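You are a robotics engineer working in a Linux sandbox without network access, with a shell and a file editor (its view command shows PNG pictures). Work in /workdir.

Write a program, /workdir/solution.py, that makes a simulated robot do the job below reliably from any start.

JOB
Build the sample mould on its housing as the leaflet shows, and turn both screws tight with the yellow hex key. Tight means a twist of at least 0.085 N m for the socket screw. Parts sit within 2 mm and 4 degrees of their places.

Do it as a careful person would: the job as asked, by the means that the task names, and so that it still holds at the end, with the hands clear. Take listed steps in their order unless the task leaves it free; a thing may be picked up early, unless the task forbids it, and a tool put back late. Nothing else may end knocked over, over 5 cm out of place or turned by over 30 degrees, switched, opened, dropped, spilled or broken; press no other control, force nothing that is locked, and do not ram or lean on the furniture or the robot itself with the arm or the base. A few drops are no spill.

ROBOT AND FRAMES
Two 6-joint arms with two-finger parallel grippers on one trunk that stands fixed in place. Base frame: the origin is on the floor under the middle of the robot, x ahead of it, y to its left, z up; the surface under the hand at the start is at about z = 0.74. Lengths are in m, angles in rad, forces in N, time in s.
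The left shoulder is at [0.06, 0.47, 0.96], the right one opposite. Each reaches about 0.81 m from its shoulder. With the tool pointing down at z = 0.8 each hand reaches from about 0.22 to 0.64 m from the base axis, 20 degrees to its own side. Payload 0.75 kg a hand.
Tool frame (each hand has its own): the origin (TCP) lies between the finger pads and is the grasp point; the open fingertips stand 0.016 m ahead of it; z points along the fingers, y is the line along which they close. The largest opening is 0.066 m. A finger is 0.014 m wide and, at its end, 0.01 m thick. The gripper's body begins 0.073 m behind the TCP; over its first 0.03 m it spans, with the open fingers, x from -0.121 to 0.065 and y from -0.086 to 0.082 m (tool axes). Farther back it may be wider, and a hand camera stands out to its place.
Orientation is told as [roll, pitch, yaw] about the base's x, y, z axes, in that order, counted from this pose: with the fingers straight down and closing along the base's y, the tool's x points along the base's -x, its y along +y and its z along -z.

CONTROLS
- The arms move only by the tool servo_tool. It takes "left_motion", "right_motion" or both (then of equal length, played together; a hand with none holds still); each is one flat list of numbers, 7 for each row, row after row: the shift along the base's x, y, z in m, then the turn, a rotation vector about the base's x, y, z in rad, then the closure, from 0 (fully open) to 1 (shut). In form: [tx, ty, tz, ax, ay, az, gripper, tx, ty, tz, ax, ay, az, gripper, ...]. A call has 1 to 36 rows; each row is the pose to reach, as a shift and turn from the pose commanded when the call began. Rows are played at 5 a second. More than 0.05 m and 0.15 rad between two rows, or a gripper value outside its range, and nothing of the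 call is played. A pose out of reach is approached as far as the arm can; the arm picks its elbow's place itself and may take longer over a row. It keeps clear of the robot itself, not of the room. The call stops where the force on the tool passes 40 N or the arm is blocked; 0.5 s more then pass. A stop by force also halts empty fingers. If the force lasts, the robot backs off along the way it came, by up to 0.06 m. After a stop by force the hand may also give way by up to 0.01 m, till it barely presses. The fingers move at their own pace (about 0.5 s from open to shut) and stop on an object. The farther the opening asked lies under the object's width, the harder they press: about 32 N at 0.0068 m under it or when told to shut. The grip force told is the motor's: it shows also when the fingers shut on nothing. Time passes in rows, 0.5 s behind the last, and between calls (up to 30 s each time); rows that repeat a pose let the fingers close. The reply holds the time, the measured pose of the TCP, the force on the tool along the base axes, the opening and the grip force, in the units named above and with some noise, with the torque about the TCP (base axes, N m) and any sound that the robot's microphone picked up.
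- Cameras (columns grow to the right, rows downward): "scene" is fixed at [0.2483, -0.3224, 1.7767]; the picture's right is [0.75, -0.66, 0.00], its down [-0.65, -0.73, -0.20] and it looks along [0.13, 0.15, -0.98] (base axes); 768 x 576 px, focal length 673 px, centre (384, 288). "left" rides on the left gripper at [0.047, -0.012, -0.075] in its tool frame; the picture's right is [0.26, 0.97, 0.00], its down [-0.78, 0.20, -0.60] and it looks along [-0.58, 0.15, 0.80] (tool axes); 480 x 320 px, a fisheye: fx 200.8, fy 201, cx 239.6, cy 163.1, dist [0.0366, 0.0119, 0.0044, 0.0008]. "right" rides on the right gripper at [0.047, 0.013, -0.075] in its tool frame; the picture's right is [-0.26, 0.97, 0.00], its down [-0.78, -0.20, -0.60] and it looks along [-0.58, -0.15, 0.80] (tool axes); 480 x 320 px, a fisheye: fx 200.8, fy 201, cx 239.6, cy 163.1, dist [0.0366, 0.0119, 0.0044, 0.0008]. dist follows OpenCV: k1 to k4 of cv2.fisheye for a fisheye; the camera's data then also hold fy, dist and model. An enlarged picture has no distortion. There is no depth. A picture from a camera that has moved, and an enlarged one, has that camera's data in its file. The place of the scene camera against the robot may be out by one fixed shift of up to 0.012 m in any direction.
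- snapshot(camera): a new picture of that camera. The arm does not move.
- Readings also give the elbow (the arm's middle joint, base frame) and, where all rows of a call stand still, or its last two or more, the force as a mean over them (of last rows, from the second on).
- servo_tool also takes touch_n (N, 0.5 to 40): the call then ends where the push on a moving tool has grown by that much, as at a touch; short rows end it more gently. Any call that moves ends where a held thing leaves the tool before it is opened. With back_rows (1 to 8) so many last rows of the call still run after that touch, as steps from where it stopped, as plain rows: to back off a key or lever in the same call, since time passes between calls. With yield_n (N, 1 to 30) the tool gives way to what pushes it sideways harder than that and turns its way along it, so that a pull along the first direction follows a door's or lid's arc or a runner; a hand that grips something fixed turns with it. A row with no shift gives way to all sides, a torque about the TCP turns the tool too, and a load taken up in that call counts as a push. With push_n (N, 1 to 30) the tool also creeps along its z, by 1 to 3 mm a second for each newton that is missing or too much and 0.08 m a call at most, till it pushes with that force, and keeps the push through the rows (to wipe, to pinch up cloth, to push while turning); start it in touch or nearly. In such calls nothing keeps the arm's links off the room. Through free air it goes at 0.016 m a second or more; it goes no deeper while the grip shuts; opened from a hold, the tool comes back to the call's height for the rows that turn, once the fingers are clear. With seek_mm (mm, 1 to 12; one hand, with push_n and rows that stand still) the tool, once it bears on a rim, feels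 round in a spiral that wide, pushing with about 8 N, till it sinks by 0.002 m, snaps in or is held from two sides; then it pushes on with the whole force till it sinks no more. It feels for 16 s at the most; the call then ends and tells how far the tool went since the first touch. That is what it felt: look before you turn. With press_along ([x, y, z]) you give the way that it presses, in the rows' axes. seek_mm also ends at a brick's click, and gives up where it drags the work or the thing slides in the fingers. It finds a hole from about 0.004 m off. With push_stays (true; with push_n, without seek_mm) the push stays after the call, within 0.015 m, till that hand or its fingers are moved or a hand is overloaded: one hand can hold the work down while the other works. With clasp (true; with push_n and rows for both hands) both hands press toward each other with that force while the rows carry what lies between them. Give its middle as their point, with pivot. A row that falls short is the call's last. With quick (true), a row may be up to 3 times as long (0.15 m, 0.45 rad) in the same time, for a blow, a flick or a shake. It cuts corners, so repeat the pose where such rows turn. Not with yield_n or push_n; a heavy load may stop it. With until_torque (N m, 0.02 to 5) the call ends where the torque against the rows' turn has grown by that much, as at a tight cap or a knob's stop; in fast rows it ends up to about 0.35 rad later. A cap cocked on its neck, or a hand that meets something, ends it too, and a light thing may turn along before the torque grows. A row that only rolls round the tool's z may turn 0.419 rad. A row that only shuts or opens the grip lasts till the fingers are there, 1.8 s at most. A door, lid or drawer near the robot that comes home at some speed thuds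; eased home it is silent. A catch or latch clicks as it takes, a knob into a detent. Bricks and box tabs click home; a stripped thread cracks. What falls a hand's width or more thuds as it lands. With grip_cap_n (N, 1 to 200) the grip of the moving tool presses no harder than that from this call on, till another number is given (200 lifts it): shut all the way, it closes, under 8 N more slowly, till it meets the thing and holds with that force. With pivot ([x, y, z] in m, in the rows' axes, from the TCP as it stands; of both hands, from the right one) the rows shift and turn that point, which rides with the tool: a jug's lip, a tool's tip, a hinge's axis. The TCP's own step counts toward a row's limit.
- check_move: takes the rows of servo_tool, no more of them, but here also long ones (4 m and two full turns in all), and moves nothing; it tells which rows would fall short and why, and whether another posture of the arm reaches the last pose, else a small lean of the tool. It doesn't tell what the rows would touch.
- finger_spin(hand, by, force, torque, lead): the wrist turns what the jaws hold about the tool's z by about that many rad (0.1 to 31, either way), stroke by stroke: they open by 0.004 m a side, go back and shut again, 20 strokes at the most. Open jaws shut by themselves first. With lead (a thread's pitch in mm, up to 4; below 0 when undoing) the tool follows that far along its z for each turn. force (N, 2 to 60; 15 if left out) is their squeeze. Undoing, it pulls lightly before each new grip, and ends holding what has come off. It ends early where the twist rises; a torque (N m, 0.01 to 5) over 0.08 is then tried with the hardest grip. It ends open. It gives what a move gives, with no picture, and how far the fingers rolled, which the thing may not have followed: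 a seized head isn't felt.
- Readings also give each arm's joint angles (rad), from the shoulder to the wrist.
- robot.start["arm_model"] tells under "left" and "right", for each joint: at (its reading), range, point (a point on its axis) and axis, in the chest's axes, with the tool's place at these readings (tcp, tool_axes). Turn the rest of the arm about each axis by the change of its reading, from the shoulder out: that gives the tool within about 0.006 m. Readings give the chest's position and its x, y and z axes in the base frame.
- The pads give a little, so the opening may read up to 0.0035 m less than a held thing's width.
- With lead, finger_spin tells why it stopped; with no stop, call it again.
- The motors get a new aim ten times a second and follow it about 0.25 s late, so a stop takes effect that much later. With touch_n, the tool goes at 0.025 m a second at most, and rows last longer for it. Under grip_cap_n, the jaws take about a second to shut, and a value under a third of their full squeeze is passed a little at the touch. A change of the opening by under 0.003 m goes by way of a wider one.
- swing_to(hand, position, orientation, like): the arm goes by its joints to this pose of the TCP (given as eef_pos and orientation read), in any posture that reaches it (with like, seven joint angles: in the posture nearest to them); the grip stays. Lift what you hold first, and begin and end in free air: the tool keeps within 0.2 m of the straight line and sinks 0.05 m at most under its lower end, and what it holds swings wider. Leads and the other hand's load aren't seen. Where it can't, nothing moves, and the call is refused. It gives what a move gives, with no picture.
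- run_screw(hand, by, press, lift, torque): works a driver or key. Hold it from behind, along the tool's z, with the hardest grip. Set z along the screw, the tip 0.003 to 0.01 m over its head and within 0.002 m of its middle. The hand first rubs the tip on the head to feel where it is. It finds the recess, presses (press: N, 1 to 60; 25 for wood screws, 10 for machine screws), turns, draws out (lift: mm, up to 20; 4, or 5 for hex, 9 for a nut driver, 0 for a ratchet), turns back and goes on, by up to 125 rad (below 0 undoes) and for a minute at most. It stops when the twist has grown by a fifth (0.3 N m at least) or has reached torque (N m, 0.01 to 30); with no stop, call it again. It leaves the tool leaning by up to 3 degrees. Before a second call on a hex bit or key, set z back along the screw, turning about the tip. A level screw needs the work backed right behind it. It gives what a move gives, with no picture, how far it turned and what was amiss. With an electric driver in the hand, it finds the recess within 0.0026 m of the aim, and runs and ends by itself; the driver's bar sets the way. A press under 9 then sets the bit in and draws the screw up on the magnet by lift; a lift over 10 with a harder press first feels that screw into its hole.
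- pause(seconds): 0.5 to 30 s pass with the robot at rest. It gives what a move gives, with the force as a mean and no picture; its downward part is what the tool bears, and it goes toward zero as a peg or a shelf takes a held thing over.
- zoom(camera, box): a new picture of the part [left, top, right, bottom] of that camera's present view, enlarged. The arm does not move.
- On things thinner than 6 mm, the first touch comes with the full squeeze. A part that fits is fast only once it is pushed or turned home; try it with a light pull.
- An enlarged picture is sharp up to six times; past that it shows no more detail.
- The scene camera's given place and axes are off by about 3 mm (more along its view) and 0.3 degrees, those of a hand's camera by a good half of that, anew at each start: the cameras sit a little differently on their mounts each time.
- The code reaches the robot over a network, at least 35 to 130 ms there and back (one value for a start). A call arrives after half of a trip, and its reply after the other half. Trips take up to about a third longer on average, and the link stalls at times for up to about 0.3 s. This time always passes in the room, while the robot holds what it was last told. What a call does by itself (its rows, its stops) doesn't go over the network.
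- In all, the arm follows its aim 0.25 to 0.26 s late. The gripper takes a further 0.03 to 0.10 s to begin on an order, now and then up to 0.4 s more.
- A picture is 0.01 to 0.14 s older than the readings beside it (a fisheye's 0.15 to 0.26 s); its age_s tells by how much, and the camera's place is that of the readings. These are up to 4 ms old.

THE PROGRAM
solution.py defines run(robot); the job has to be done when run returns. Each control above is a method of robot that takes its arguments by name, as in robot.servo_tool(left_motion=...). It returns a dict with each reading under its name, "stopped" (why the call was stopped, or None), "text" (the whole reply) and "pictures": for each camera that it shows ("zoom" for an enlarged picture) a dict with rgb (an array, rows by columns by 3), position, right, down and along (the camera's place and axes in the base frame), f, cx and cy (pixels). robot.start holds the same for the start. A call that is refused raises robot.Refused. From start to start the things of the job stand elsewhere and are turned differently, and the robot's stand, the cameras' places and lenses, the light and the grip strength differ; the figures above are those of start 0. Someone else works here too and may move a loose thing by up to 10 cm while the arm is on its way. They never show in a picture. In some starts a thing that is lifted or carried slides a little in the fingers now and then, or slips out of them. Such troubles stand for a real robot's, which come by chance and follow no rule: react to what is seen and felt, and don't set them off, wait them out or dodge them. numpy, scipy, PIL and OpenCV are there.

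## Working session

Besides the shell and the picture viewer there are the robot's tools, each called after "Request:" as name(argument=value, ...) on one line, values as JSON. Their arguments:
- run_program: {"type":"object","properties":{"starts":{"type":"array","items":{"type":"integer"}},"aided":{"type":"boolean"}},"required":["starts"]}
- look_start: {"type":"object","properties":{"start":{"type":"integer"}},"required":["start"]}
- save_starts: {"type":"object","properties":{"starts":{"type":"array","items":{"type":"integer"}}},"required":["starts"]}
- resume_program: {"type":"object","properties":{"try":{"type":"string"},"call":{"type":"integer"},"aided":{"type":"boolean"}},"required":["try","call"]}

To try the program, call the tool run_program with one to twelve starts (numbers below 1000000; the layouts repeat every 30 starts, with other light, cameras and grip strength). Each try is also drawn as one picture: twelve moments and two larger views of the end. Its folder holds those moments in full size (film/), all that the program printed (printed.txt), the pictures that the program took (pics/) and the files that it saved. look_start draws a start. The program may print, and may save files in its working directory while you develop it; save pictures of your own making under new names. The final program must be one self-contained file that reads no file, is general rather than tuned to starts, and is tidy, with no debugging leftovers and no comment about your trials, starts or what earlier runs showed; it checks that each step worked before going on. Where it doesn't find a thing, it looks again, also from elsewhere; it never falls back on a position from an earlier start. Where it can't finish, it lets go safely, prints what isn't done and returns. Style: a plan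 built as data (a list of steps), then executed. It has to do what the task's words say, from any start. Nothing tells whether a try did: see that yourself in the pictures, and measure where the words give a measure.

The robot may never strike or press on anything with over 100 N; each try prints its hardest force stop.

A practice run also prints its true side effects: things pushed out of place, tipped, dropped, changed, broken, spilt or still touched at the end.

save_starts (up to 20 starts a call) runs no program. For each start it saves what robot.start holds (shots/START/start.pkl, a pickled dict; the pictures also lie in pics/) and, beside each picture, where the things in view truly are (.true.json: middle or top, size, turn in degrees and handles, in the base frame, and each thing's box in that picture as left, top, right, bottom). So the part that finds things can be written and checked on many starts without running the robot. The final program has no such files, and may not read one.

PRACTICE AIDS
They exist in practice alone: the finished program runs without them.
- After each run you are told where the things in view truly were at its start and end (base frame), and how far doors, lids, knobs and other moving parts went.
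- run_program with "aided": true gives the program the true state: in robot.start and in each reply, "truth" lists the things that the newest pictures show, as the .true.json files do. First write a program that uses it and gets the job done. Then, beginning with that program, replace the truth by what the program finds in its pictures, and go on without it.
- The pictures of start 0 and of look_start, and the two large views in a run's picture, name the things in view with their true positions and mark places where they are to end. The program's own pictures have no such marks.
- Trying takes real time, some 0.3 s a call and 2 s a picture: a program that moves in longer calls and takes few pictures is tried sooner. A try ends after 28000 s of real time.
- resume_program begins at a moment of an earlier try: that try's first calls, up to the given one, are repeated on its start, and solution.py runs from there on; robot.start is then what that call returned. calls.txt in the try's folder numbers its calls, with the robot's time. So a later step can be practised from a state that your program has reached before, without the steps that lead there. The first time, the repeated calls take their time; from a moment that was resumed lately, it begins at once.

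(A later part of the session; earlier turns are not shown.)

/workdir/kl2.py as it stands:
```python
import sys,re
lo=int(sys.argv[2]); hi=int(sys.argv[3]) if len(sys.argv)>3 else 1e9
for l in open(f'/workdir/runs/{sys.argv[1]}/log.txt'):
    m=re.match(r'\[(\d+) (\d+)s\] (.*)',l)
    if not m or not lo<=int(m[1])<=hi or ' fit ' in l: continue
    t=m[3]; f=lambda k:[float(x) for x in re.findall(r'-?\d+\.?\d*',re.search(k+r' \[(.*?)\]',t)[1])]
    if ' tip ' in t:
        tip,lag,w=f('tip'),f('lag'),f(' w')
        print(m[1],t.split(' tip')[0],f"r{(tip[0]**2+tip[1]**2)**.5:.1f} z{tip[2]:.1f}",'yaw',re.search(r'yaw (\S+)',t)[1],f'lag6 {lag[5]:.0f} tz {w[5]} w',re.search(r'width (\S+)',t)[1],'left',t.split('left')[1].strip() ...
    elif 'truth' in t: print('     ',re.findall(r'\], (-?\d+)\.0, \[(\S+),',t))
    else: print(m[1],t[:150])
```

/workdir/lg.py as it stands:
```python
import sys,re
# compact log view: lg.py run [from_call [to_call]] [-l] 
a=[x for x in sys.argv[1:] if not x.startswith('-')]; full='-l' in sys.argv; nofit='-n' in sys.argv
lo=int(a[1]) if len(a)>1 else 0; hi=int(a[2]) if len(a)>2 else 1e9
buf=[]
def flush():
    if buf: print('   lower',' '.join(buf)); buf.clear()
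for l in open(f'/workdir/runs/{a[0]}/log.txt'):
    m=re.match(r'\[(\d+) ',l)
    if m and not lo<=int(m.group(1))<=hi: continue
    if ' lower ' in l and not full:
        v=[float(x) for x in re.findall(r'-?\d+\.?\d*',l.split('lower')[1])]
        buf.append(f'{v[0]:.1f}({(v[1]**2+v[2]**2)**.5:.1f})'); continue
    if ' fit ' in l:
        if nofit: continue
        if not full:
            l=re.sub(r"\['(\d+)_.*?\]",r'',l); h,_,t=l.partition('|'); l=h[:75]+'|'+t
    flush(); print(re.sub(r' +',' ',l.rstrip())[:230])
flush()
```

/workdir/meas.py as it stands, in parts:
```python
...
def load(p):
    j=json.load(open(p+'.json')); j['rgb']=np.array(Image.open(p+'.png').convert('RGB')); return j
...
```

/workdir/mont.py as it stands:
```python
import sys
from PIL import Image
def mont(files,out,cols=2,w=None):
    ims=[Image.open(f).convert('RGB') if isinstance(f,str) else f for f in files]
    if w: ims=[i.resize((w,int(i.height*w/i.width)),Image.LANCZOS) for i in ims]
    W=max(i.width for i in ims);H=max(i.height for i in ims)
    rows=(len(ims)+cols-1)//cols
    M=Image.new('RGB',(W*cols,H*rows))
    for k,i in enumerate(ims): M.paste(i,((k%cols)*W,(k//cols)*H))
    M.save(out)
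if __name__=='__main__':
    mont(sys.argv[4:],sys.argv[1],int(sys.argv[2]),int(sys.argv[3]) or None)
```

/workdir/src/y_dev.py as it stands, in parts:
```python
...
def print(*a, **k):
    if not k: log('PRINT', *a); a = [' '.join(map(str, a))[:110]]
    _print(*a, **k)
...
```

```bash
cd /workdir && python3 lg.py 029_start39 981 1210 | grep -v "^ *lower" | cut -c1-250 | head -60; echo; python3 kl2.py 029_start41 1062 1460 | grep -v -E "lower|room"
```

```text
[981 1165s] fit Q=0.72 cpu=1.0 housing:0.68/261 cavity :0.79/560 core pl:0| screw[-0.4, -0.6, -0.0, -0.9, 0.4, -0.0] right[0.1, 0.0, -0.7, 0.0, -0.0, -0.1] left[0.3, 0.6, 0.8, 0.1, -0.2, 0.1]
[981 1165s] seated screw [-0.45 -0.6 -0.05 -0.9 0.36 -0. ]
[981 1165s] CHECKPOINT 15 981
[981 1165s] ##### tighten the first screw cpu=207
[985 1172s] fit Q=0.74 cpu=0.2 key sta:0.78/77 key:0.68/126 | key[-2.2, 1.7, 0.2, 0.4, 1.0, -1.8] right[-0.9, -0.1, 2.6, -0.2, 0.1, -0.0]
[993 1178s] fit Q=0.71 cpu=0.2 key sta:0.80/50 key:0.65/126 |
[997 1182s] grip right 7.0 -> 14.9 [ 0.2 0.58 -0.26 0.24 -0.09 0.12]
[1003 1186s] fit Q=0.72 cpu=0.1 key:0.72/105 | key[-1.0, 0.7, -1.6, -0.2, 0.3, -0.3]
[1003 1186s] fit Q=0.78 cpu=0.1 key:0.78/98 | key[-1.3, 0.7, -1.5, -0.3, 0.5, -0.3]
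[1003 1186s] SLID key [1.27 0.68 1.51 0.27 0.46 0.31] 0.7174285652467612 0.776061080469838
[1003 1186s] fit Q=0.81 cpu=0.1 screw r:0.73/33 key sta:0.81/38 key:0.76/8| key[-7.5, 0.0, -0.3, 0.1, 4.6, -0.9]
[1010 1194s] fit Q=0.74 cpu=0.3 key:0.74/202 | key[6.4, -0.2, 1.7, -0.2, -3.7, 0.5] right[-0.7, 0.1, 1.6, 0.0, -0.8, -0.0] left[-0.0, 0.2, -0.4, -0.5, -0.5, -0.2]
[1010 1194s] fit Q=0.74 cpu=0.2 key:0.74/192 | key[9.8, -0.0, 2.7, -0.2, -5.4, 0.8] right[-0.4, 0.1, 1.7, -0.0, 0.1, 0.0] left[-0.1, 0.1, -0.4, 0.1, -0.6, -0.2]
[1010 1194s] fit Q=0.71 cpu=2.0 housing:0.65/213 cavity :0.82/1000 core pl| left[0.1, -0.3, -0.8, -0.1, 0.0, -0.1]
[1010 1194s] PRINT Trouble at "tighten the first screw": the key is not seen where it should be
[1015 1202s] fit Q=0.72 cpu=0.3 key:0.72/192 | key[-1.8, -0.2, -0.6, -0.1, 1.1, -0.4] right[-0.0, -0.4, 0.8, -0.3, 0.2, 0.3]
[1015 1202s] fit Q=0.70 cpu=0.2 key:0.70/189 | right[-0.6, -0.5, 0.4, -0.2, -0.3, 0.4]
[1015 1202s] fit Q=0.79 cpu=0.3 key sta:0.84/368 key:0.69/201 | key[-1.2, -0.2, -0.5, -0.0, 0.8, -0.3] right[1.4, -0.5, 0.2, -0.2, -0.4, 0.3]
[1015 1202s] room 0.0
[1022 1206s] fit Q=0.71 cpu=0.1 key:0.71/187 |
[1022 1206s] fit Q=0.71 cpu=0.2 key:0.71/187 |
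[1022 1206s] fit Q=0.79 cpu=0.1 key sta:0.83/381 key:0.69/186 | right[0.5, -0.0, -0.6, -0.1, -0.2, 0.1]
[1022 1206s] room 0.0
[1033 1216s] STUCK 48.878856244837344
[1039 1218s] fit Q=0.69 cpu=0.3 key:0.69/188 | key[2.1, 0.2, 0.3, 0.1, -1.2, 0.0]
[1039 1218s] fit Q=0.70 cpu=0.2 key:0.70/184 | key[3.2, 0.3, 0.4, 0.2, -1.8, 0.1]
[1039 1218s] fit Q=0.75 cpu=0.3 key sta:0.84/374 key:0.56/184 | key[1.0, 0.2, -0.1, 0.1, -0.5, -0.1] right[-0.1, -0.1, 1.0, 0.1, -0.0, 0.1]
[1039 1218s] room 0.0
[1054 1231s] STUCK 47.39471129336137
[1060 1233s] fit Q=0.71 cpu=0.3 key:0.71/197 | key[2.5, 0.1, 0.4, 0.1, -1.4, 0.0] right[-0.1, -0.2, 0.4, -0.6, -0.0, 0.1] left[-0.1, -0.1, -0.1, -0.2, -0.5, 0.1]
[1060 1233s] fit Q=0.69 cpu=0.2 key:0.69/197 | key[5.2, 0.2, 0.6, 0.2, -2.9, 0.2]
[1060 1233s] fit Q=0.76 cpu=0.4 key sta:0.83/374 key:0.61/192 | key[3.2, 0.2, 0.1, 0.2, -1.8, -0.0] right[0.6, -0.0, 0.9, -0.1, -0.1, 0.1]
[1060 1233s] room 0.0
[1068 1240s] STUCK 46.571834973543226
[1074 1243s] fit Q=0.68 cpu=0.3 key:0.68/201 | key[0.7, 0.1, 0.3, 0.0, -0.4, -0.0] right[-0.1, -0.2, 0.2, -0.5, 0.0, 0.1]
[1074 1243s] fit Q=0.67 cpu=0.1 key:0.67/202 | key[7.8, 0.5, 0.7, 0.3, -4.3, 0.6]
[1074 1243s] fit Q=0.75 cpu=0.3 key sta:0.82/370 key:0.61/209 | key[1.5, 0.3, 0.1, 0.2, -0.8, -0.0]
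[1074 1243s] room 0.0
[1087 1254s] STUCK 46.88059496878738
[1093 1256s] fit Q=0.71 cpu=0.2 key:0.71/202 | key[2.4, 0.0, 0.3, 0.0, -1.4, 0.1]
[1093 1256s] fit Q=0.67 cpu=0.1 key:0.67/197 | key[7.3, 0.4, 0.8, 0.2, -4.0, 0.6]
[1093 1256s] fit Q=0.76 cpu=0.3 key sta:0.82/370 key:0.64/194 | key[2.4, 0.4, 0.0, 0.2, -1.3, 0.0]
[1093 1256s] room 0.0
[1111 1271s] STUCK 46.50110911944949
[1117 1273s] fit Q=0.70 cpu=0.3 key:0.70/207 | key[1.3, -0.2, 0.4, -0.1, -0.8, 0.0]
[1117 1273s] fit Q=0.69 cpu=0.2 key:0.69/207 | key[5.0, 0.2, 0.6, 0.1, -2.8, 0.3]
[1117 1273s] fit Q=0.78 cpu=0.3 key sta:0.85/356 key:0.65/215 |
[1117 1273s] room 0.0
[1132 1286s] STUCK 47.080394292239426
[1138 1288s] fit Q=0.73 cpu=0.2 key:0.73/205 | key[3.6, 0.0, 0.4, 0.0, -2.1, 0.1]
[1138 1288s] fit Q=0.69 cpu=0.1 key:0.69/201 | key[10.1, 0.3, 1.3, 0.1, -5.9, 0.7]
[1138 1288s] fit Q=0.77 cpu=0.3 key sta:0.82/356 key:0.67/206 | key[2.3, 0.3, 0.1, 0.2, -1.3, 0.0] right[-0.4, -0.2, 1.2, -0.1, 0.0, 0.0]
[1138 1288s] room 0.0
[1156 1303s] STUCK 45.33424587740864
[1162 1305s] fit Q=0.70 cpu=0.3 key:0.70/210 | key[1.4, -0.3, 0.5, -0.2, -0.9, -0.0]
[1162 1305s] fit Q=0.72 cpu=0.2 key:0.72/211 | key[5.5, -0.3, 0.8, -0.2, -3.3, 0.3]
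[1162 1305s] fit Q=0.77 cpu=0.3 key sta:0.84/347 key:0.64/199 | key[1.7, -0.0, 0.4, 0.0, -1.0, -0.0]
[1162 1305s] room 0.0
[1173 1315s] STUCK 45.110631821225546
[1179 1317s] fit Q=0.73 cpu=0.3 key:0.73/211 | key[4.8, 0.1, 0.5, 0.1, -2.9, 0.1]

1062 seated screw [ 0.02 -0.12 -0.02 -0.86  0.05 -0.  ]
1062 CHECKPOINT 15 1062
1062 ##### tighten the first screw cpu=219
1081 grip right 7.0 -> 15.4 [ 0.    0.1   0.3  -0.    0.04 -0.07]
1104 turned False r0.7 z-1.1 yaw -484.8 lag6 -11 tz 0.13 w 0.0154 left 1880
1111 measured r1.0 z4.5 yaw -340.2 lag6 2 tz 0.18 w 0.0154 left 1889
1114 turned False r1.6 z-1.2 yaw -484.9 lag6 0 tz 0.14 w 0.0154 left 1744
1121 measured r0.9 z8.7 yaw -340.3 lag6 6 tz 0.08 w 0.0154 left 1726
1124 turned False r2.5 z-3.8 yaw -484.9 lag6 -10 tz 0.09 w 0.0154 left 1582
1131 measured r0.2 z-1.1 yaw -340.3 lag6 -1 tz 0.19 w 0.0154 left 1586
1132 turned False r2.2 z-2.9 yaw -484.9 lag6 0 tz 0.12 w 0.0154 left 1442
1139 measured r1.7 z10.8 yaw -340.3 lag6 5 tz 0.18 w 0.0154 left 1464
1142 turned False r2.0 z-2.3 yaw -485.0 lag6 -4 tz 0.13 w 0.0154 left 1320
1149 SLID key [ 4.19  0.66  0.47 -0.08 -0.04  0.37] 0.731436941018371 0.7817692048328866
1149 measured r1.2 z2.0 yaw -340.5 lag6 1 tz 0.15 w 0.0154 left 1331
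1152 turned False r1.8 z-7.1 yaw -484.7 lag6 3 tz 0.14 w 0.0154 left 1187
1159 SLID key [-4.41  0.38 -4.91 -0.17 -0.33  0.1 ] 0.6994861201912298 0.7520188703303975
1159 measured r0.8 z10.4 yaw -340.5 lag6 1 tz 0.11 w 0.0154 left 1193
1163 turned False r2.5 z-4.2 yaw -485.0 lag6 -5 tz 0.12 w 0.0154 left 1048
1170 measured r0.7 z6.3 yaw -340.4 lag6 1 tz -0.08 w 0.0154 left 1068
1173 turned False r2.1 z-0.8 yaw -484.7 lag6 -6 tz 0.11 w 0.0154 left 924
1180 measured r1.5 z5.0 yaw -340.3 lag6 -1 tz 0.13 w 0.0154 left 949
1182 turned False r3.1 z-3.4 yaw -484.8 lag6 1 tz 0.1 w 0.0154 left 805
1189 measured r1.1 z2.9 yaw -340.1 lag6 -1 tz 0.17 w 0.0154 left 796
1192 turned False r1.8 z-3.9 yaw -484.8 lag6 4 tz 0.13 w 0.0154 left 652
1201 measured r1.9 z1.6 yaw -340.1 lag6 2 tz 0.17 w 0.0154 left 657
1204 turned False r2.3 z-7.1 yaw -485.0 lag6 -11 tz 0.17 w 0.0154 left 512
1215 measured r1.9 z-2.9 yaw -340.3 lag6 3 tz 0.15 w 0.0154 left 494
1216 turned False r1.8 z-4.4 yaw -484.9 lag6 -4 tz 0.12 w 0.0152 left 349
1223 measured r0.6 z-2.4 yaw -340.4 lag6 -3 tz 0.15 w 0.0152 left 354
1224 turned False r1.1 z-4.2 yaw -485.2 lag6 1 tz 0.09 w 0.0152 left 209
1231 SLID key [ 3.09  0.6  -1.37 -0.53  0.62 -0.09] 0.6736251048874609 0.7458138978210737
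1231 PRINT Trouble at "tighten the first screw": the key has slid in the fingers
1262 grip right 32.0 -> 32.2 [ 0.11 -0.1   0.3   0.01 -0.08 -0.08]
1311 grip right 7.0 -> 15.3 [ 0.4  -0.29  0.72 -0.16 -0.19 -0.15]
1336 turned False r1.6 z-1.2 yaw -300.1 lag6 -7 tz 0.11 w 0.0153 left 108
1343 measured r2.0 z7.0 yaw -185.1 lag6 -2 tz 0.13 w 0.0153 left 168
1350 turned False r1.1 z-3.9 yaw -300.2 lag6 2 tz 0.14 w 0.0153 left 53
1357 measured r1.0 z7.5 yaw -185.0 lag6 -4 tz 0.14 w 0.0152 left 70
1363 STOPPED servo_tool stopped in row 11 (right hand): the torque grew by the amount asked; the commanded pose is now the measured one
1363 turned True r0.9 z-3.4 yaw -243.5 lag6 0 tz -0.02 w 0.0153 left 12
1364 rested r0.9 z-3.5 yaw -243.5 lag6 -4 tz 0.09 w 0.0153 left 12
1365 again False r0.6 z-3.5 yaw -262.3 lag6 -25 tz 0.83 w 0.0155 left 0
1373 PRINT Trouble at "tighten the first screw": the key does not come out of the screw
1401  STUCK 45.635916154928346
1406 SLID key [ 2.83 -1.05 -3.3   1.02 -0.88  0.01] 0.5013246861373262 0.5772285450476385
1415  STUCK 46.93241618030475
1428  STUCK 47.13740005895195
1443  STUCK 47.30574487873318
1448 SLID key [-4.29 -0.73  2.98 -0.09 -2.42 -0.94] 0.6172825427113721 0.6686741595549792
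```

```bash
cd /workdir && grep -l "run_screw" *.py src_old/* runs/*/solution.py 2>/dev/null; grep -l "run_screw" runs/*/calls.txt; grep -l finger_spin runs/*/calls.txt; for f in $(grep -l "run_screw" runs/*/calls.txt); do d=$(dirname $f); echo $d; grep -E "run_screw" $f | head; grep -i -E "screw" $d/printed.txt | head -8 | cut -c1-400; done
```

```text
(no output)
```

```bash
cd /workdir && python3 - <<'E'
import json
d=json.load(open('shots/0/pics/000_scene.true.json')) if False else None
import glob
f=glob.glob('shots/0/**/*scene*.true.json',recursive=True)[0]
d=json.load(open(f))
for t in (d if isinstance(d,list) else d.get('things',d)):
    if 'key' in t['name']: print(t)
E
cat src/h_grips.py
```

```text
{'name': 't-handle hex key', 'centre': [0.47, -0.53, 0.796], 'size': [0.072, 0.016, 0.104], 'yaw': -90.0, 'tilt': 0, 'foot_top_z': [0.744, 0.848], 'box': [583, 416, 629, 462]}


# ---------------------------------------------------------------- choosing grips

# Two faces to press on: their heading, distance, half length and heights, and how low the fingertips may end.
Pinch = namedtuple('Pinch', 'turn width half heights lows')
Grip = namedtuple('Grip', 'T width cost')
Hop = namedtuple('Hop', 'arm width take give choice cost')
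Stop = namedtuple('Stop', 'station T tool opening')

PINCHES = {
    'ejector plate': [Pinch(0, 50, 50, (0, 10), (2,))],
    'retainer plate': [Pinch(0, 50, 50, (0, 10), (2,))],
    'core plate': [Pinch(0, 50, 70, (0, 20), (4, 10))],
    'cavity plate': [Pinch(0, 50, 70, (0, 20), (4, 10))],
    'insert': [Pinch(0, 32, 23, (0, 16), (3, 9.5)), Pinch(90, 46, 16, (0, 16), (3,))],
    'bush': [Pinch(0, 26, 27, (11.5, 19.2), (13,)), Pinch(90, 54, 13, (11.5, 19.2), (9, 13))],
    'pin': [Pinch(0, 6, 0, (5, 71), (14, 24, 34, 46))],
    'spring': [Pinch(0, 19.6, 0, (0, 29), (4, 11, 17))],
    'screw': [Pinch(0, 10, 0, (14, 20), (10, 12.5))],
    'key': [Pinch(0, 16, 35, (88, 104), ())],
}
PAD_POINTS = np.array([(x, 0, z) for x in range(-5, 8) for z in range(-5, 16)]) * MM
FINGERTIP = np.array([2, 0, 15]) * MM
HOP_COST = 5.0
HEAVY = ('core plate', 'cavity plate')
HEAVY_REACH = 0.635


@lru_cache(None)
def grips_of(kind):
    """The tool's poses against a part that hold it well, each with a cost."""
    if kind == 'key':
        return [Grip(tool_pose(UP * 0.096, 0, tilt * DEG) @ pose(-UP * 0.003), 0.016, 0) for tilt in range(0, 80, 10)]
    grips, part = {}, Obstacles([(SHAPES[kind], np.eye(4))], -1)
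    for pinch, tilt in product(PINCHES[kind], np.arange(-60, 91, 10) * DEG):
        offsets = (0, -4.5, 4.5) if kind == 'screw' else [x for x in (0, -12, 12, -24, 24) if abs(x) <= pinch.half / 2]
        for low, offset, depth in product(pinch.lows, offsets, (4,) if pinch.half else (11, 5, 1, -2)):
            tip = np.array([offset + depth * np.sin(tilt), 0, low + 7 * abs(np.sin(tilt)) + 1]) * MM
            T = tool_pose(tip, 0, tilt) @ pose(-FINGERTIP)
            x, _, z = carry(T, PAD_POINTS).T / MM
            touch = (np.abs(x) <= max(pinch.half, 1)) & (z >= pinch.heights[0]) & (z <= pinch.heights[1])
            T = flat((0, 0, 0), pinch.turn * DEG) @ T
            hand = hand_shape(round(pinch.width) + 6, 1)
            if touch.sum() > 3 and part.room([(hand, T)], 0.003) > 0.0022:
                lever = np.hypot(x[touch].std(), z[touch].std())
                cost = (2.5 / lever) ** 2 + (x[touch].mean() / 12) ** 2 + (low / 40) ** 2 * (kind == 'pin')
                cost += (kind == 'screw') * abs(offset) * 0.6
                grips[tuple(np.round(T / (2 * MM)).ravel())] = Grip(T, pinch.width * MM, cost)
    return list(grips.values())


@lru_cache(None)
def rakes_of(kind, quarter, skew):
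    """The tool's poses with both fingertips behind one side of a plate, square to it but for the skew."""
    rakes, part = [], Obstacles([(SHAPES[kind], np.eye(4))], -1)
    opening, angle = 44 if quarter % 2 else 20, quarter * np.pi / 2 + skew * DEG
    hand = hand_shape(opening, 1)
    for yaw, tilt in product((0, np.pi), np.arange(-40, 51, 10) * DEG):
        T = tool_pose((0, 0, 0), yaw + angle, tilt)
        T[2, 3] = SHAPES[kind].corners[:, 2].max() - 7 * MM - carry(T, hand.solids[1].corners)[:, 2].min()
        while part.room([(hand, T)], 0.003) < 0.003:
            T = shifted(T, heading(angle) * MM)
        rakes.append(Grip(T, opening * MM, 2 * tilt ** 2))
    return rakes


def twins_of(kind, T):
    """The poses in which a part looks as it does in this one. A round one that lies gets a level y axis."""
    count = 2 if PINCHES[kind][0].half else 24
    first = np.arctan2(T[2, 1], T[2, 0]) if count > 2 and abs(T[2, 2]) < 0.95 else 0
    spins = [flat((0, 0, 0), first + 2 * np.pi * k / count) for k in range(count)]
    if kind == 'spring':
        spins += [turned(S, S[:3, 1] * np.pi, SHAPES[kind].middle) for S in spins]
    return T @ np.array(spins)


def strain(arm, tools):
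    """How awkward these poses of the tool are for the arm; infinite where it can't take them."""
    q = arm.chain.postures(nudged(np.eye(4), -np.r_[arm.errors[6:9], 0, 0, 0]) @ tools)
    reach = (arm.chain.upper + arm.chain.fore) * np.cos((q[..., 2] - arm.chain.crook) / 2)
    room = arm.chain.room(q - arm.errors[:6])
    cost = (np.maximum(reach - 0.52, 0) / 0.035) ** 2 + (np.maximum(0.7 - q[..., 4], 0) / 0.2) ** 2
    cost += (np.maximum(0.4 - room, 0) / 0.2) ** 2 + 6 * (room < 0.1) + (1 + tools[..., 2, 2]) * 1.5
    for T in arm.mishaps:
        alike = (tools[..., :3, :3] * T[:3, :3]).sum((-1, -2)) > 2.85
        cost += 2.0 * (alike & (np.linalg.norm(tools[..., :2, 3] - T[:2, 3], axis=-1) < 0.04))
    return np.where((reach < 0.598) & (room > 0.03) & (q[..., 4] > 0.2), cost, np.inf)


class Station:
    """A pose in which a part is taken or put, and what each grip of each arm costs there.

    The costs are hopeful at first; check() adds what the things round about have to say.
    The hand may slide along the table before it lifts. With rakes for grips, it only pushes.
    """

    def __init__(self, arms, kind, T, obstacles, lift, spares=(14, 7), extra=0.0, weight=1, lifted=True,
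                 slide=0 * UP, rakes=None):
        self.arms, self.grips, self.T = arms, rakes or grips_of(kind), T
        self.obstacles, self.lift, self.spares, self.slide = obstacles, lift, spares, slide
        self.poses = T[None] if rakes else twins_of(kind, T)
        self.tools = self.poses[:, None] @ np.array([grip.T for grip in self.grips])
        solids = hand_shape(min(66, round(PINCHES[kind][0].width) + spares[-1]), 1).solids
        fingers, body = (self.tools[..., 2, :3] @ np.vstack([solid.corners for solid in part]).T
                         + self.tools[..., 2, 3:] - TABLE for part in (solids[:4], solids[4:]))
        above = (fingers.min(-1) > 0.8 * MM) & (body.min(-1) > 8 * MM)
        self.cost = np.full((2,) + above.shape, np.inf)
        for cost, arm in zip(self.cost, arms):
            low = self.tools[above]
            out = np.linalg.norm((low[:, :3, 3] + slide - arm.chain.shoulder)[:, :2], axis=1)
            heavy = np.where(lifted & (kind in HEAVY) & (out > HEAVY_REACH), np.inf, 0)
            cost[above] = extra + heavy + weight * np.maximum(strain(arm, low), strain(arm, pose(UP * lift) @ low))
        self.least = self.cost.min(1).ravel()
        self.stops = {}

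    def room(self, arm, tool, opening, slide):
        hand, room = hand_shape(round(opening / MM), arm.sign), 0.006
        for begin, way in ((0 * UP, slide), (slide, UP * self.lift)):
            for share in np.linspace(0, 1, int(norm(way) / 0.016) + 2) if way.any() else ():
                room = self.obstacles.room([(hand, shifted(tool, begin + share * way))], room)
                if room < 1.2 * MM:
                    return room
        return room

    def check(self, choice):
        """The best way to take this arm and grip here, or None if the check has changed its cost."""
        side, g = divmod(choice, len(self.grips))
        index = side, self.cost[side, :, g].argmin(), g
        if index in self.stops:
            return self.stops[index]
        arm, tool, width = self.arms[side], self.tools[index[1:]], self.grips[g].width
        q, options = arm.joints_for(tool), [(np.inf, 0)]
        shut = self.room(arm, tool, width - MM, self.slide)
        if shut > 1.2 * MM and q is not None and self.obstacles.room(arm.bodies(q)[1:3], 0.01) >= 0.01:
            for k, spare in enumerate(self.spares):
                opening = min(WIDEST, width + spare * MM)
                room = min(shut, self.room(arm, tool, opening, 0 * UP))
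                options.append((1.5 * k + ((0.006 - room) / 0.003) ** 2 if room > 1.2 * MM else np.inf, opening))
        cost, opening = min(options)
        self.cost[index] += cost
        self.least = self.cost.min(1).ravel()
        self.stops[index] = Stop(self, self.poses[index[1]], tool, opening)
        return None

    def stop_for(self, choice):
        """The checked way to take this arm and grip here, or None if there is none."""
        stop = None
        while stop is None and np.isfinite(self.least[choice]):
            stop = self.check(choice)
        return stop

    def best(self):
        """The lowest cost of a grip here, and its hop."""
        while True:
            costs = self.least + np.tile([grip.cost for grip in self.grips], 2)
            choice = costs.argmin()
            if costs[choice] == np.inf:
                return np.inf, None
            stop = self.check(choice)
            if stop:
                return costs[choice], self.hop(choice, stop, stop, costs[choice])

    def hop(self, choice, take, give, cost):
        side, g = divmod(choice, len(self.grips))
        return Hop(self.arms[side], self.grips[g].width, take, give, choice, cost)


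def cheapest_chain(source, relays, goals, limit=60.0):
    """The cheapest hops from the source to a goal, by way of two relays at most; None if there are none."""
    stations = relays + goals
    gripping = np.tile([grip.cost for grip in source.grips], 2) + HOP_COST
    for _ in range(4000):
        least = np.array([station.least for station in stations])
        holding, layers, best = source.least + gripping, [], (limit, None, None)
        for hop in range(3 if relays else 1):
            choices = (holding + least).argmin(1)
            arrived = (holding + least).min(1)
            goal = len(relays) + arrived[len(relays):].argmin()
            best = min(best, (arrived[goal], hop, goal), key=lambda option: option[0])
            leaving = (arrived[:, None] + least + gripping)[:max(len(relays), 1)]
            layers.append((choices, leaving.argmin(0)))
            holding = leaving.min(0)
        cost, last, end = best
        if last is None:
            return None
        chain = []
        for hop in range(last, -1, -1):
            choice = layers[hop][0][end]
            begin = layers[hop - 1][1][choice] if hop else None
            take, give = (stations[begin] if hop else source).check(choice), stations[end].check(choice)
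            chain.insert(0, source.hop(choice, take, give, cost))
            end = begin
        if all(hop.take and hop.give for hop in chain):
            return chain
    return None
```

```bash
cd /workdir && d=runs/029_start41/ov; e=runs/029_start39/ov; ls $d | awk '$1>"1140" && $1<"1235"' | tr '\n' ' '; ls $e | awk '$1>"0984" && $1<"1025"' | tr '\n' ' '; python3 mont.py v/a.png 3 520 $d/1213_r.jpg $d/1214_s.jpg $d/1215_l.jpg $e/1008_r.jpg $e/1009_s.jpg $e/1010_l.jpg
```

```text
1147_r.jpg 1148_s.jpg 1149_l.jpg 1157_r.jpg 1158_s.jpg 1159_l.jpg 1168_r.jpg 1169_s.jpg 1170_l.jpg 1178_r.jpg 1179_s.jpg 1180_l.jpg 1187_r.jpg 1188_s.jpg 1189_l.jpg 1199_r.jpg 1200_s.jpg 1201_l.jpg 1213_r.jpg 1214_s.jpg 1215_l.jpg 1221_r.jpg 1222_s.jpg 1223_l.jpg 1229_r.jpg 1230_s.jpg 1231_l.jpg 0985_r.jpg 0993_r.jpg 1003_r.jpg 1008_r.jpg 1009_s.jpg 1010_l.jpg 1013_r.jpg 1014_s.jpg 1015_l.jpg 1020_r.jpg 1021_s.jpg 1022_l.jpg 
```

View /workdir/v/a.png

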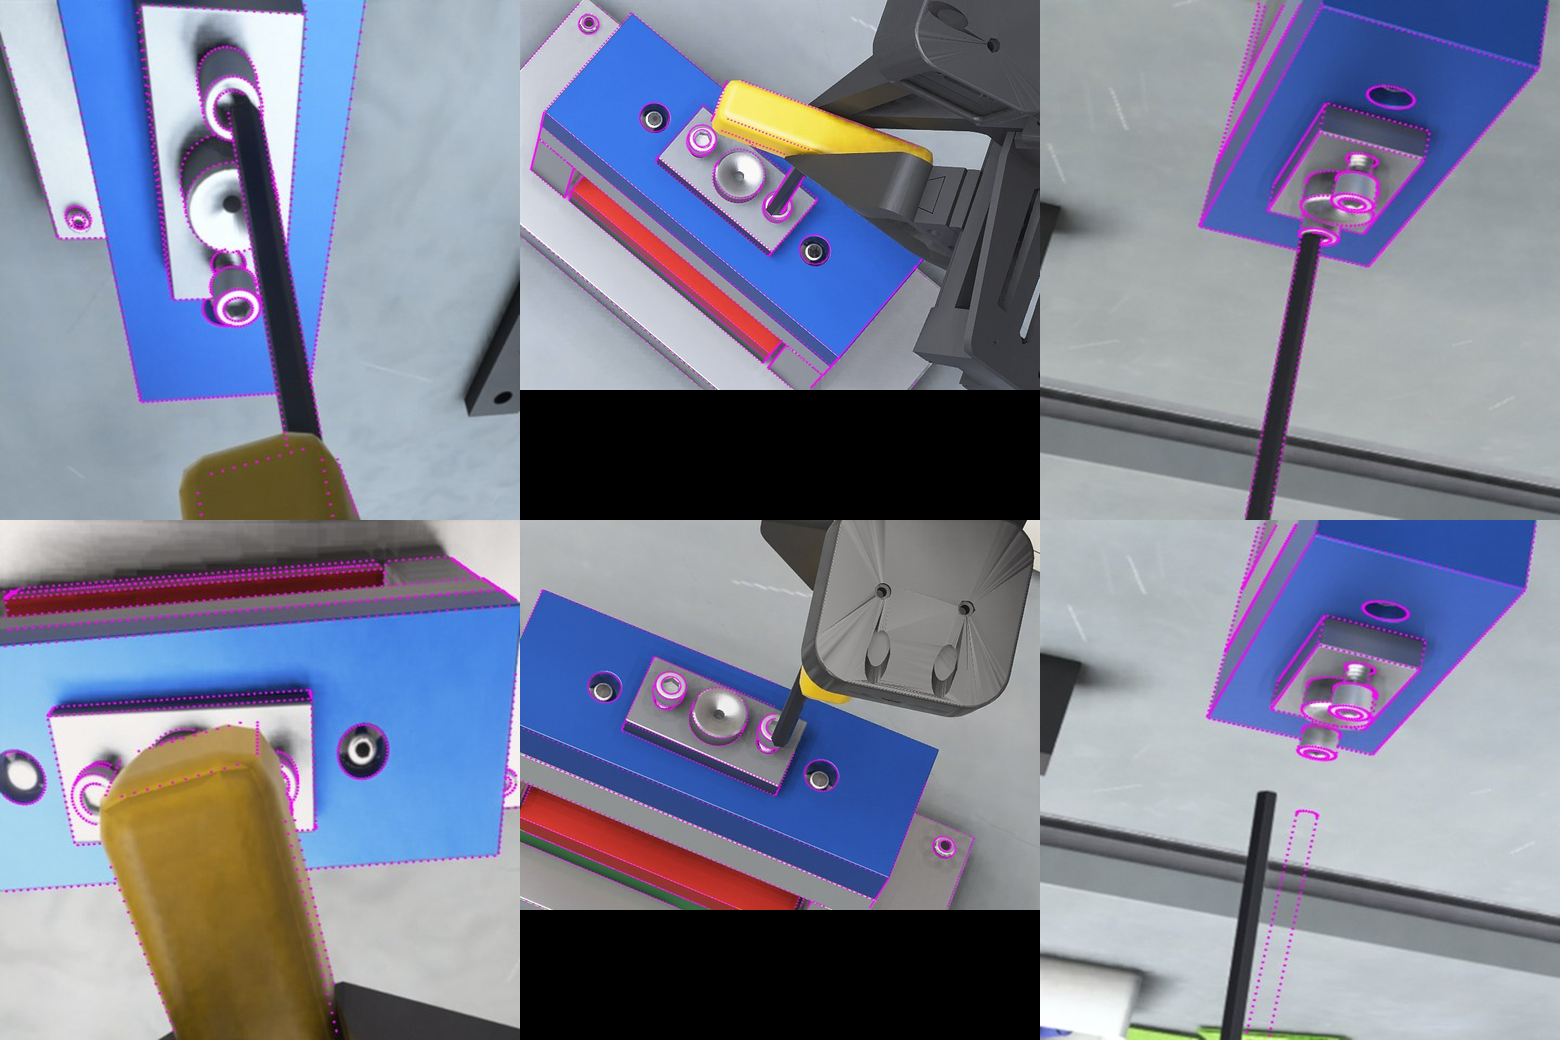

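```bash
cd /workdir && ls runs/029_start41/pics | wc -l; ls runs/029_start41/pics | awk '$1>"1060" && $1<"1095"' | tr '\n' ' '; cat runs/029_start41/pics/$(ls runs/029_start41/pics | grep json | sed -n 300p); echo; cat t4.py; du -sh runs; df -h /workdir | tail -1
```

```text
856
1060_zoom.json 1060_zoom.png 1064_zoom.json 1064_zoom.png 1071_zoom.json 1071_zoom.png 1085_zoom.json 1085_zoom.png 1089_zoom.json 1089_zoom.png 108_zoom.json 108_zoom.png 1090_zoom.json 1090_zoom.png {"position": [0.4658, -0.0801, 0.847], "right": [0.4115, 0.9002, 0.1427], "down": [0.2384, -0.2575, 0.9364], "along": [0.8796, -0.3513, -0.3206], "f": 344.2, "cx": 290.9, "cy": 362.9, "age_s": 0.212}
from dev import *
import os; os.chdir('/tmp'); exec(open('/workdir/src/y_dev.py').read()); os.chdir('/workdir')
print=_print; log=print if "-v" in sys.argv else (lambda *a: None); sys.argv=[a for a in sys.argv if a!="-v"]
SEATS=[s.arguments[0] for s in PLAN[4:16]]
class Fake:
    def __init__(s,n):
        s.start=pickle.load(open(f'shots/{n}/start.pkl','rb')); s.Refused=Exception
        tr={}
        for f in glob.glob(f'shots/{n}/pics/*.true.json'):
            d=json.load(open(f)); d=d if isinstance(d,list) else d.get('things',d)
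            for t in d: tr[(t['name'],tuple(t['centre']))]=t
        s.start['truth']=list(tr.values())
if __name__=='__main__':
  for n in map(int,sys.argv[1:]):
    print('=== start',n)
    cell=Fitter(Fake(n)); from_truth(cell)
    for seat in SEATS:
        th=[t for t in cell.all_of(seat.kind) if t.parent is None]
        if not th: continue
        cell.chain_to(th[0],cell.seat_stations(seat,th[0]))
        th[0].parent=cell.housing; th[0].T=pose(np.array([seat.x,0,seat.z])*MM)
2.5G	runs
/dev/vda        252G  4.0G   78G   5% /
```

```bash
cd /workdir && python3 mont.py v/a.png 3 520 runs/029_start41/pics/1064_zoom.png runs/029_start41/pics/1071_zoom.png runs/029_start41/pics/1085_zoom.png runs/029_start39/pics/985_zoom.png runs/029_start39/pics/993_zoom.png runs/029_start39/pics/1015_zoom.png; cat dev.py
```

```text
import pickle, sys, json, time, glob
ARGV=list(sys.argv)
from PIL import Image
from mont import mont
for _f in sorted(glob.glob('/workdir/src/[a-w]_*.py')): exec(compile(open(_f).read(),_f,'exec'))
np.set_printoptions(precision=4,suppress=True,linewidth=170)
def overlay(view,things,blockers=(),scale=2,crop=None):
    im=cv2.resize(view.rgb.astype(np.uint8),None,fx=scale,fy=scale,interpolation=cv2.INTER_CUBIC)
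    for t in things:
        tr=Trace(view,t,list(things)+list(blockers),[],3)
        for p in tr.pixels: cv2.circle(im,tuple(np.round(((p+0.5)*scale-0.5)*16).astype(int).tolist()),12,(255,0,255),-1,cv2.LINE_AA,4)
    return Image.fromarray(im)
def mmdeg(g): return np.round(np.r_[g[:3]/MM,g[3:]/DEG],2)
def plot(series,w=700,h=170,title=''):
    im=np.full((h,w,3),255,np.uint8); cols=[(0,0,220),(220,0,0),(0,150,0),(200,130,0),(150,0,150),(0,150,150)]
    lo=min(np.nanmin(s) for s in series); hi=max(np.nanmax(s) for s in series); hi=max(hi,lo+1e-6)
    st=10**np.floor(np.log10((hi-lo)/2)); st*=1 if (hi-lo)/st<8 else 2 if (hi-lo)/st<15 else 5
    Y=lambda v:(h-6-(v-lo)/(hi-lo)*(h-12))
    for g in np.arange(np.ceil(lo/st)*st,hi,st):
        cv2.line(im,(0,int(Y(g))),(w,int(Y(g))),(215,215,215)); cv2.putText(im,f'{g:g}'[:6],(0,int(Y(g))),0,.35,(0,0,0))
    for s,c in zip(series,cols):
        P=np.c_[30+np.arange(len(s))*(w-35)/max(1,len(s)-1),Y(np.asarray(s,float))]
        cv2.polylines(im,[(P*16).astype(np.int32)],False,c,1,cv2.LINE_AA,4)
    cv2.putText(im,title,(40,12),0,.45,(0,0,0)); return Image.fromarray(im)
def log(*a):
    if '-v' in ARGV: print(*a)Traceback (most recent call last):
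  File "/workdir/mont.py", line 12, in <module>
    mont(sys.argv[4:],sys.argv[1],int(sys.argv[2]),int(sys.argv[3]) or None)
    ~~~~^^^^^^^^^^^^^^^^^^^^^^^^^^^^^^^^^^^^^^^^^^^^^^^^^^^^^^^^^^^^^^^^^^^^
  File "/workdir/mont.py", line 4, in mont
    ims=[Image.open(f).convert('RGB') if isinstance(f,str) else f for f in files]
         ~~~~~~~~~~^^^
    fp = builtins.open(filename, "rb")
FileNotFoundError: [Errno 2] No such file or directory: 'runs/029_start39/pics/985_zoom.png'
```

View /workdir/v/a.png

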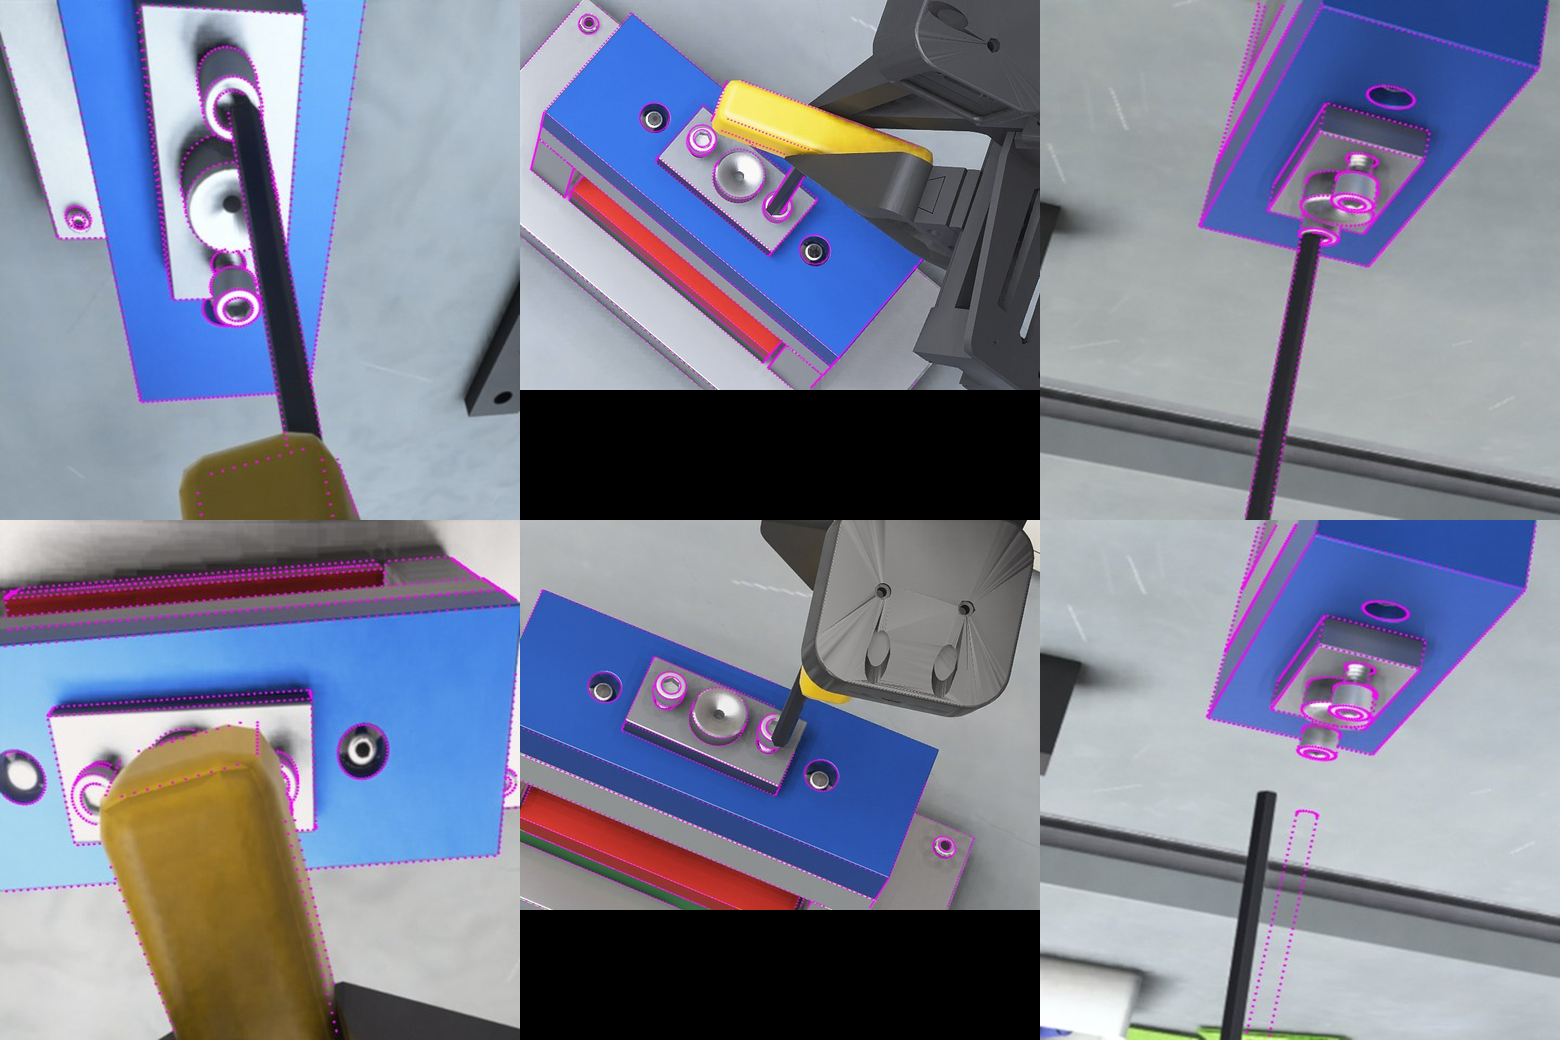

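```bash
cd /workdir && ls runs/029_start39/pics | grep png | sort -n | awk -F_ '$1>970 && $1<1030' | tr '\n' ' '; echo; grep -E "zoom" runs/029_start39/calls.txt | awk '$1>970 && $1<1030 {printf "%s ", $1}'; echo; ls runs/029_start39/pics | grep png | sort -n | awk -F_ '$1<60' | tr '\n' ' ';echo;  grep -E "zoom|snap" runs/029_start39/calls.txt | awk '$1<60 {printf "%s ", $1}'
```

```text
972_zoom.png 973_zoom.png 977_zoom.png 984_zoom.png 997_zoom.png 1004_zoom.png 1005_zoom.png 1010_zoom.png 1011_zoom.png 
980 981 985 993 1003 1008 1009 1010 1013 1014 1015 1020 1021 1022 
000_left.png 000_right.png 000_scene.png 004_scene.png 005_zoom.png 006_zoom.png 007_zoom.png 008_zoom.png 009_zoom.png 010_zoom.png 011_zoom.png 012_zoom.png 013_zoom.png 014_zoom.png 015_zoom.png 016_zoom.png 017_zoom.png 018_zoom.png 019_zoom.png 020_zoom.png 024_zoom.png 025_zoom.png 029_zoom.png 033_zoom.png 039_zoom.png 040_zoom.png 044_zoom.png 048_zoom.png 052_zoom.png 056_zoom.png 
3 4 5 6 7 8 9 10 11 12 13 14 15 16 17 18 19 22 23 26 29 33 34 37 40 43 46 49 53 59 
```

```bash
cd /workdir && cat > rp.py <<'E'
# offline replay of a recorded run: pictures by call number, joint states by call number
from t4 import *
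import re
def pics_of(run):
    d=f'/workdir/runs/{run}'
    calls=[int(l.split()[0]) for l in open(d+'/calls.txt') if l.split()[-1] in('zoom','snapshot')]
    files=sorted((f for f in glob.glob(d+'/pics/*.png') if not os.path.basename(f).startswith('000_')),key=lambda f:int(os.path.basename(f).split('_')[0]))
    files=[f for f in files if f.endswith(('zoom.png','scene.png'))]
    assert len(files)==len(calls),(len(files),len(calls))
    return dict(zip(calls,files))
def picture(f):
    p=json.load(open(f[:-3]+'json')); p['rgb']=np.asarray(Image.open(f).convert('RGB')); return p
E
python3 - <<'E'
from rp import *
a=pics_of('029_start41'); b=pics_of('029_start39'); c=pics_of('029_start38')
print([k for k in a if 1062<k<1100])
ks=[k for k in a if 1062<k<1100]
mont([a[ks[0]],a[ks[1]],a[ks[2]],b[985],b[993],b[1015]],'v/a.png',3,520)
E
```

```text
[1066, 1074, 1087, 1092, 1093, 1094, 1099]
```

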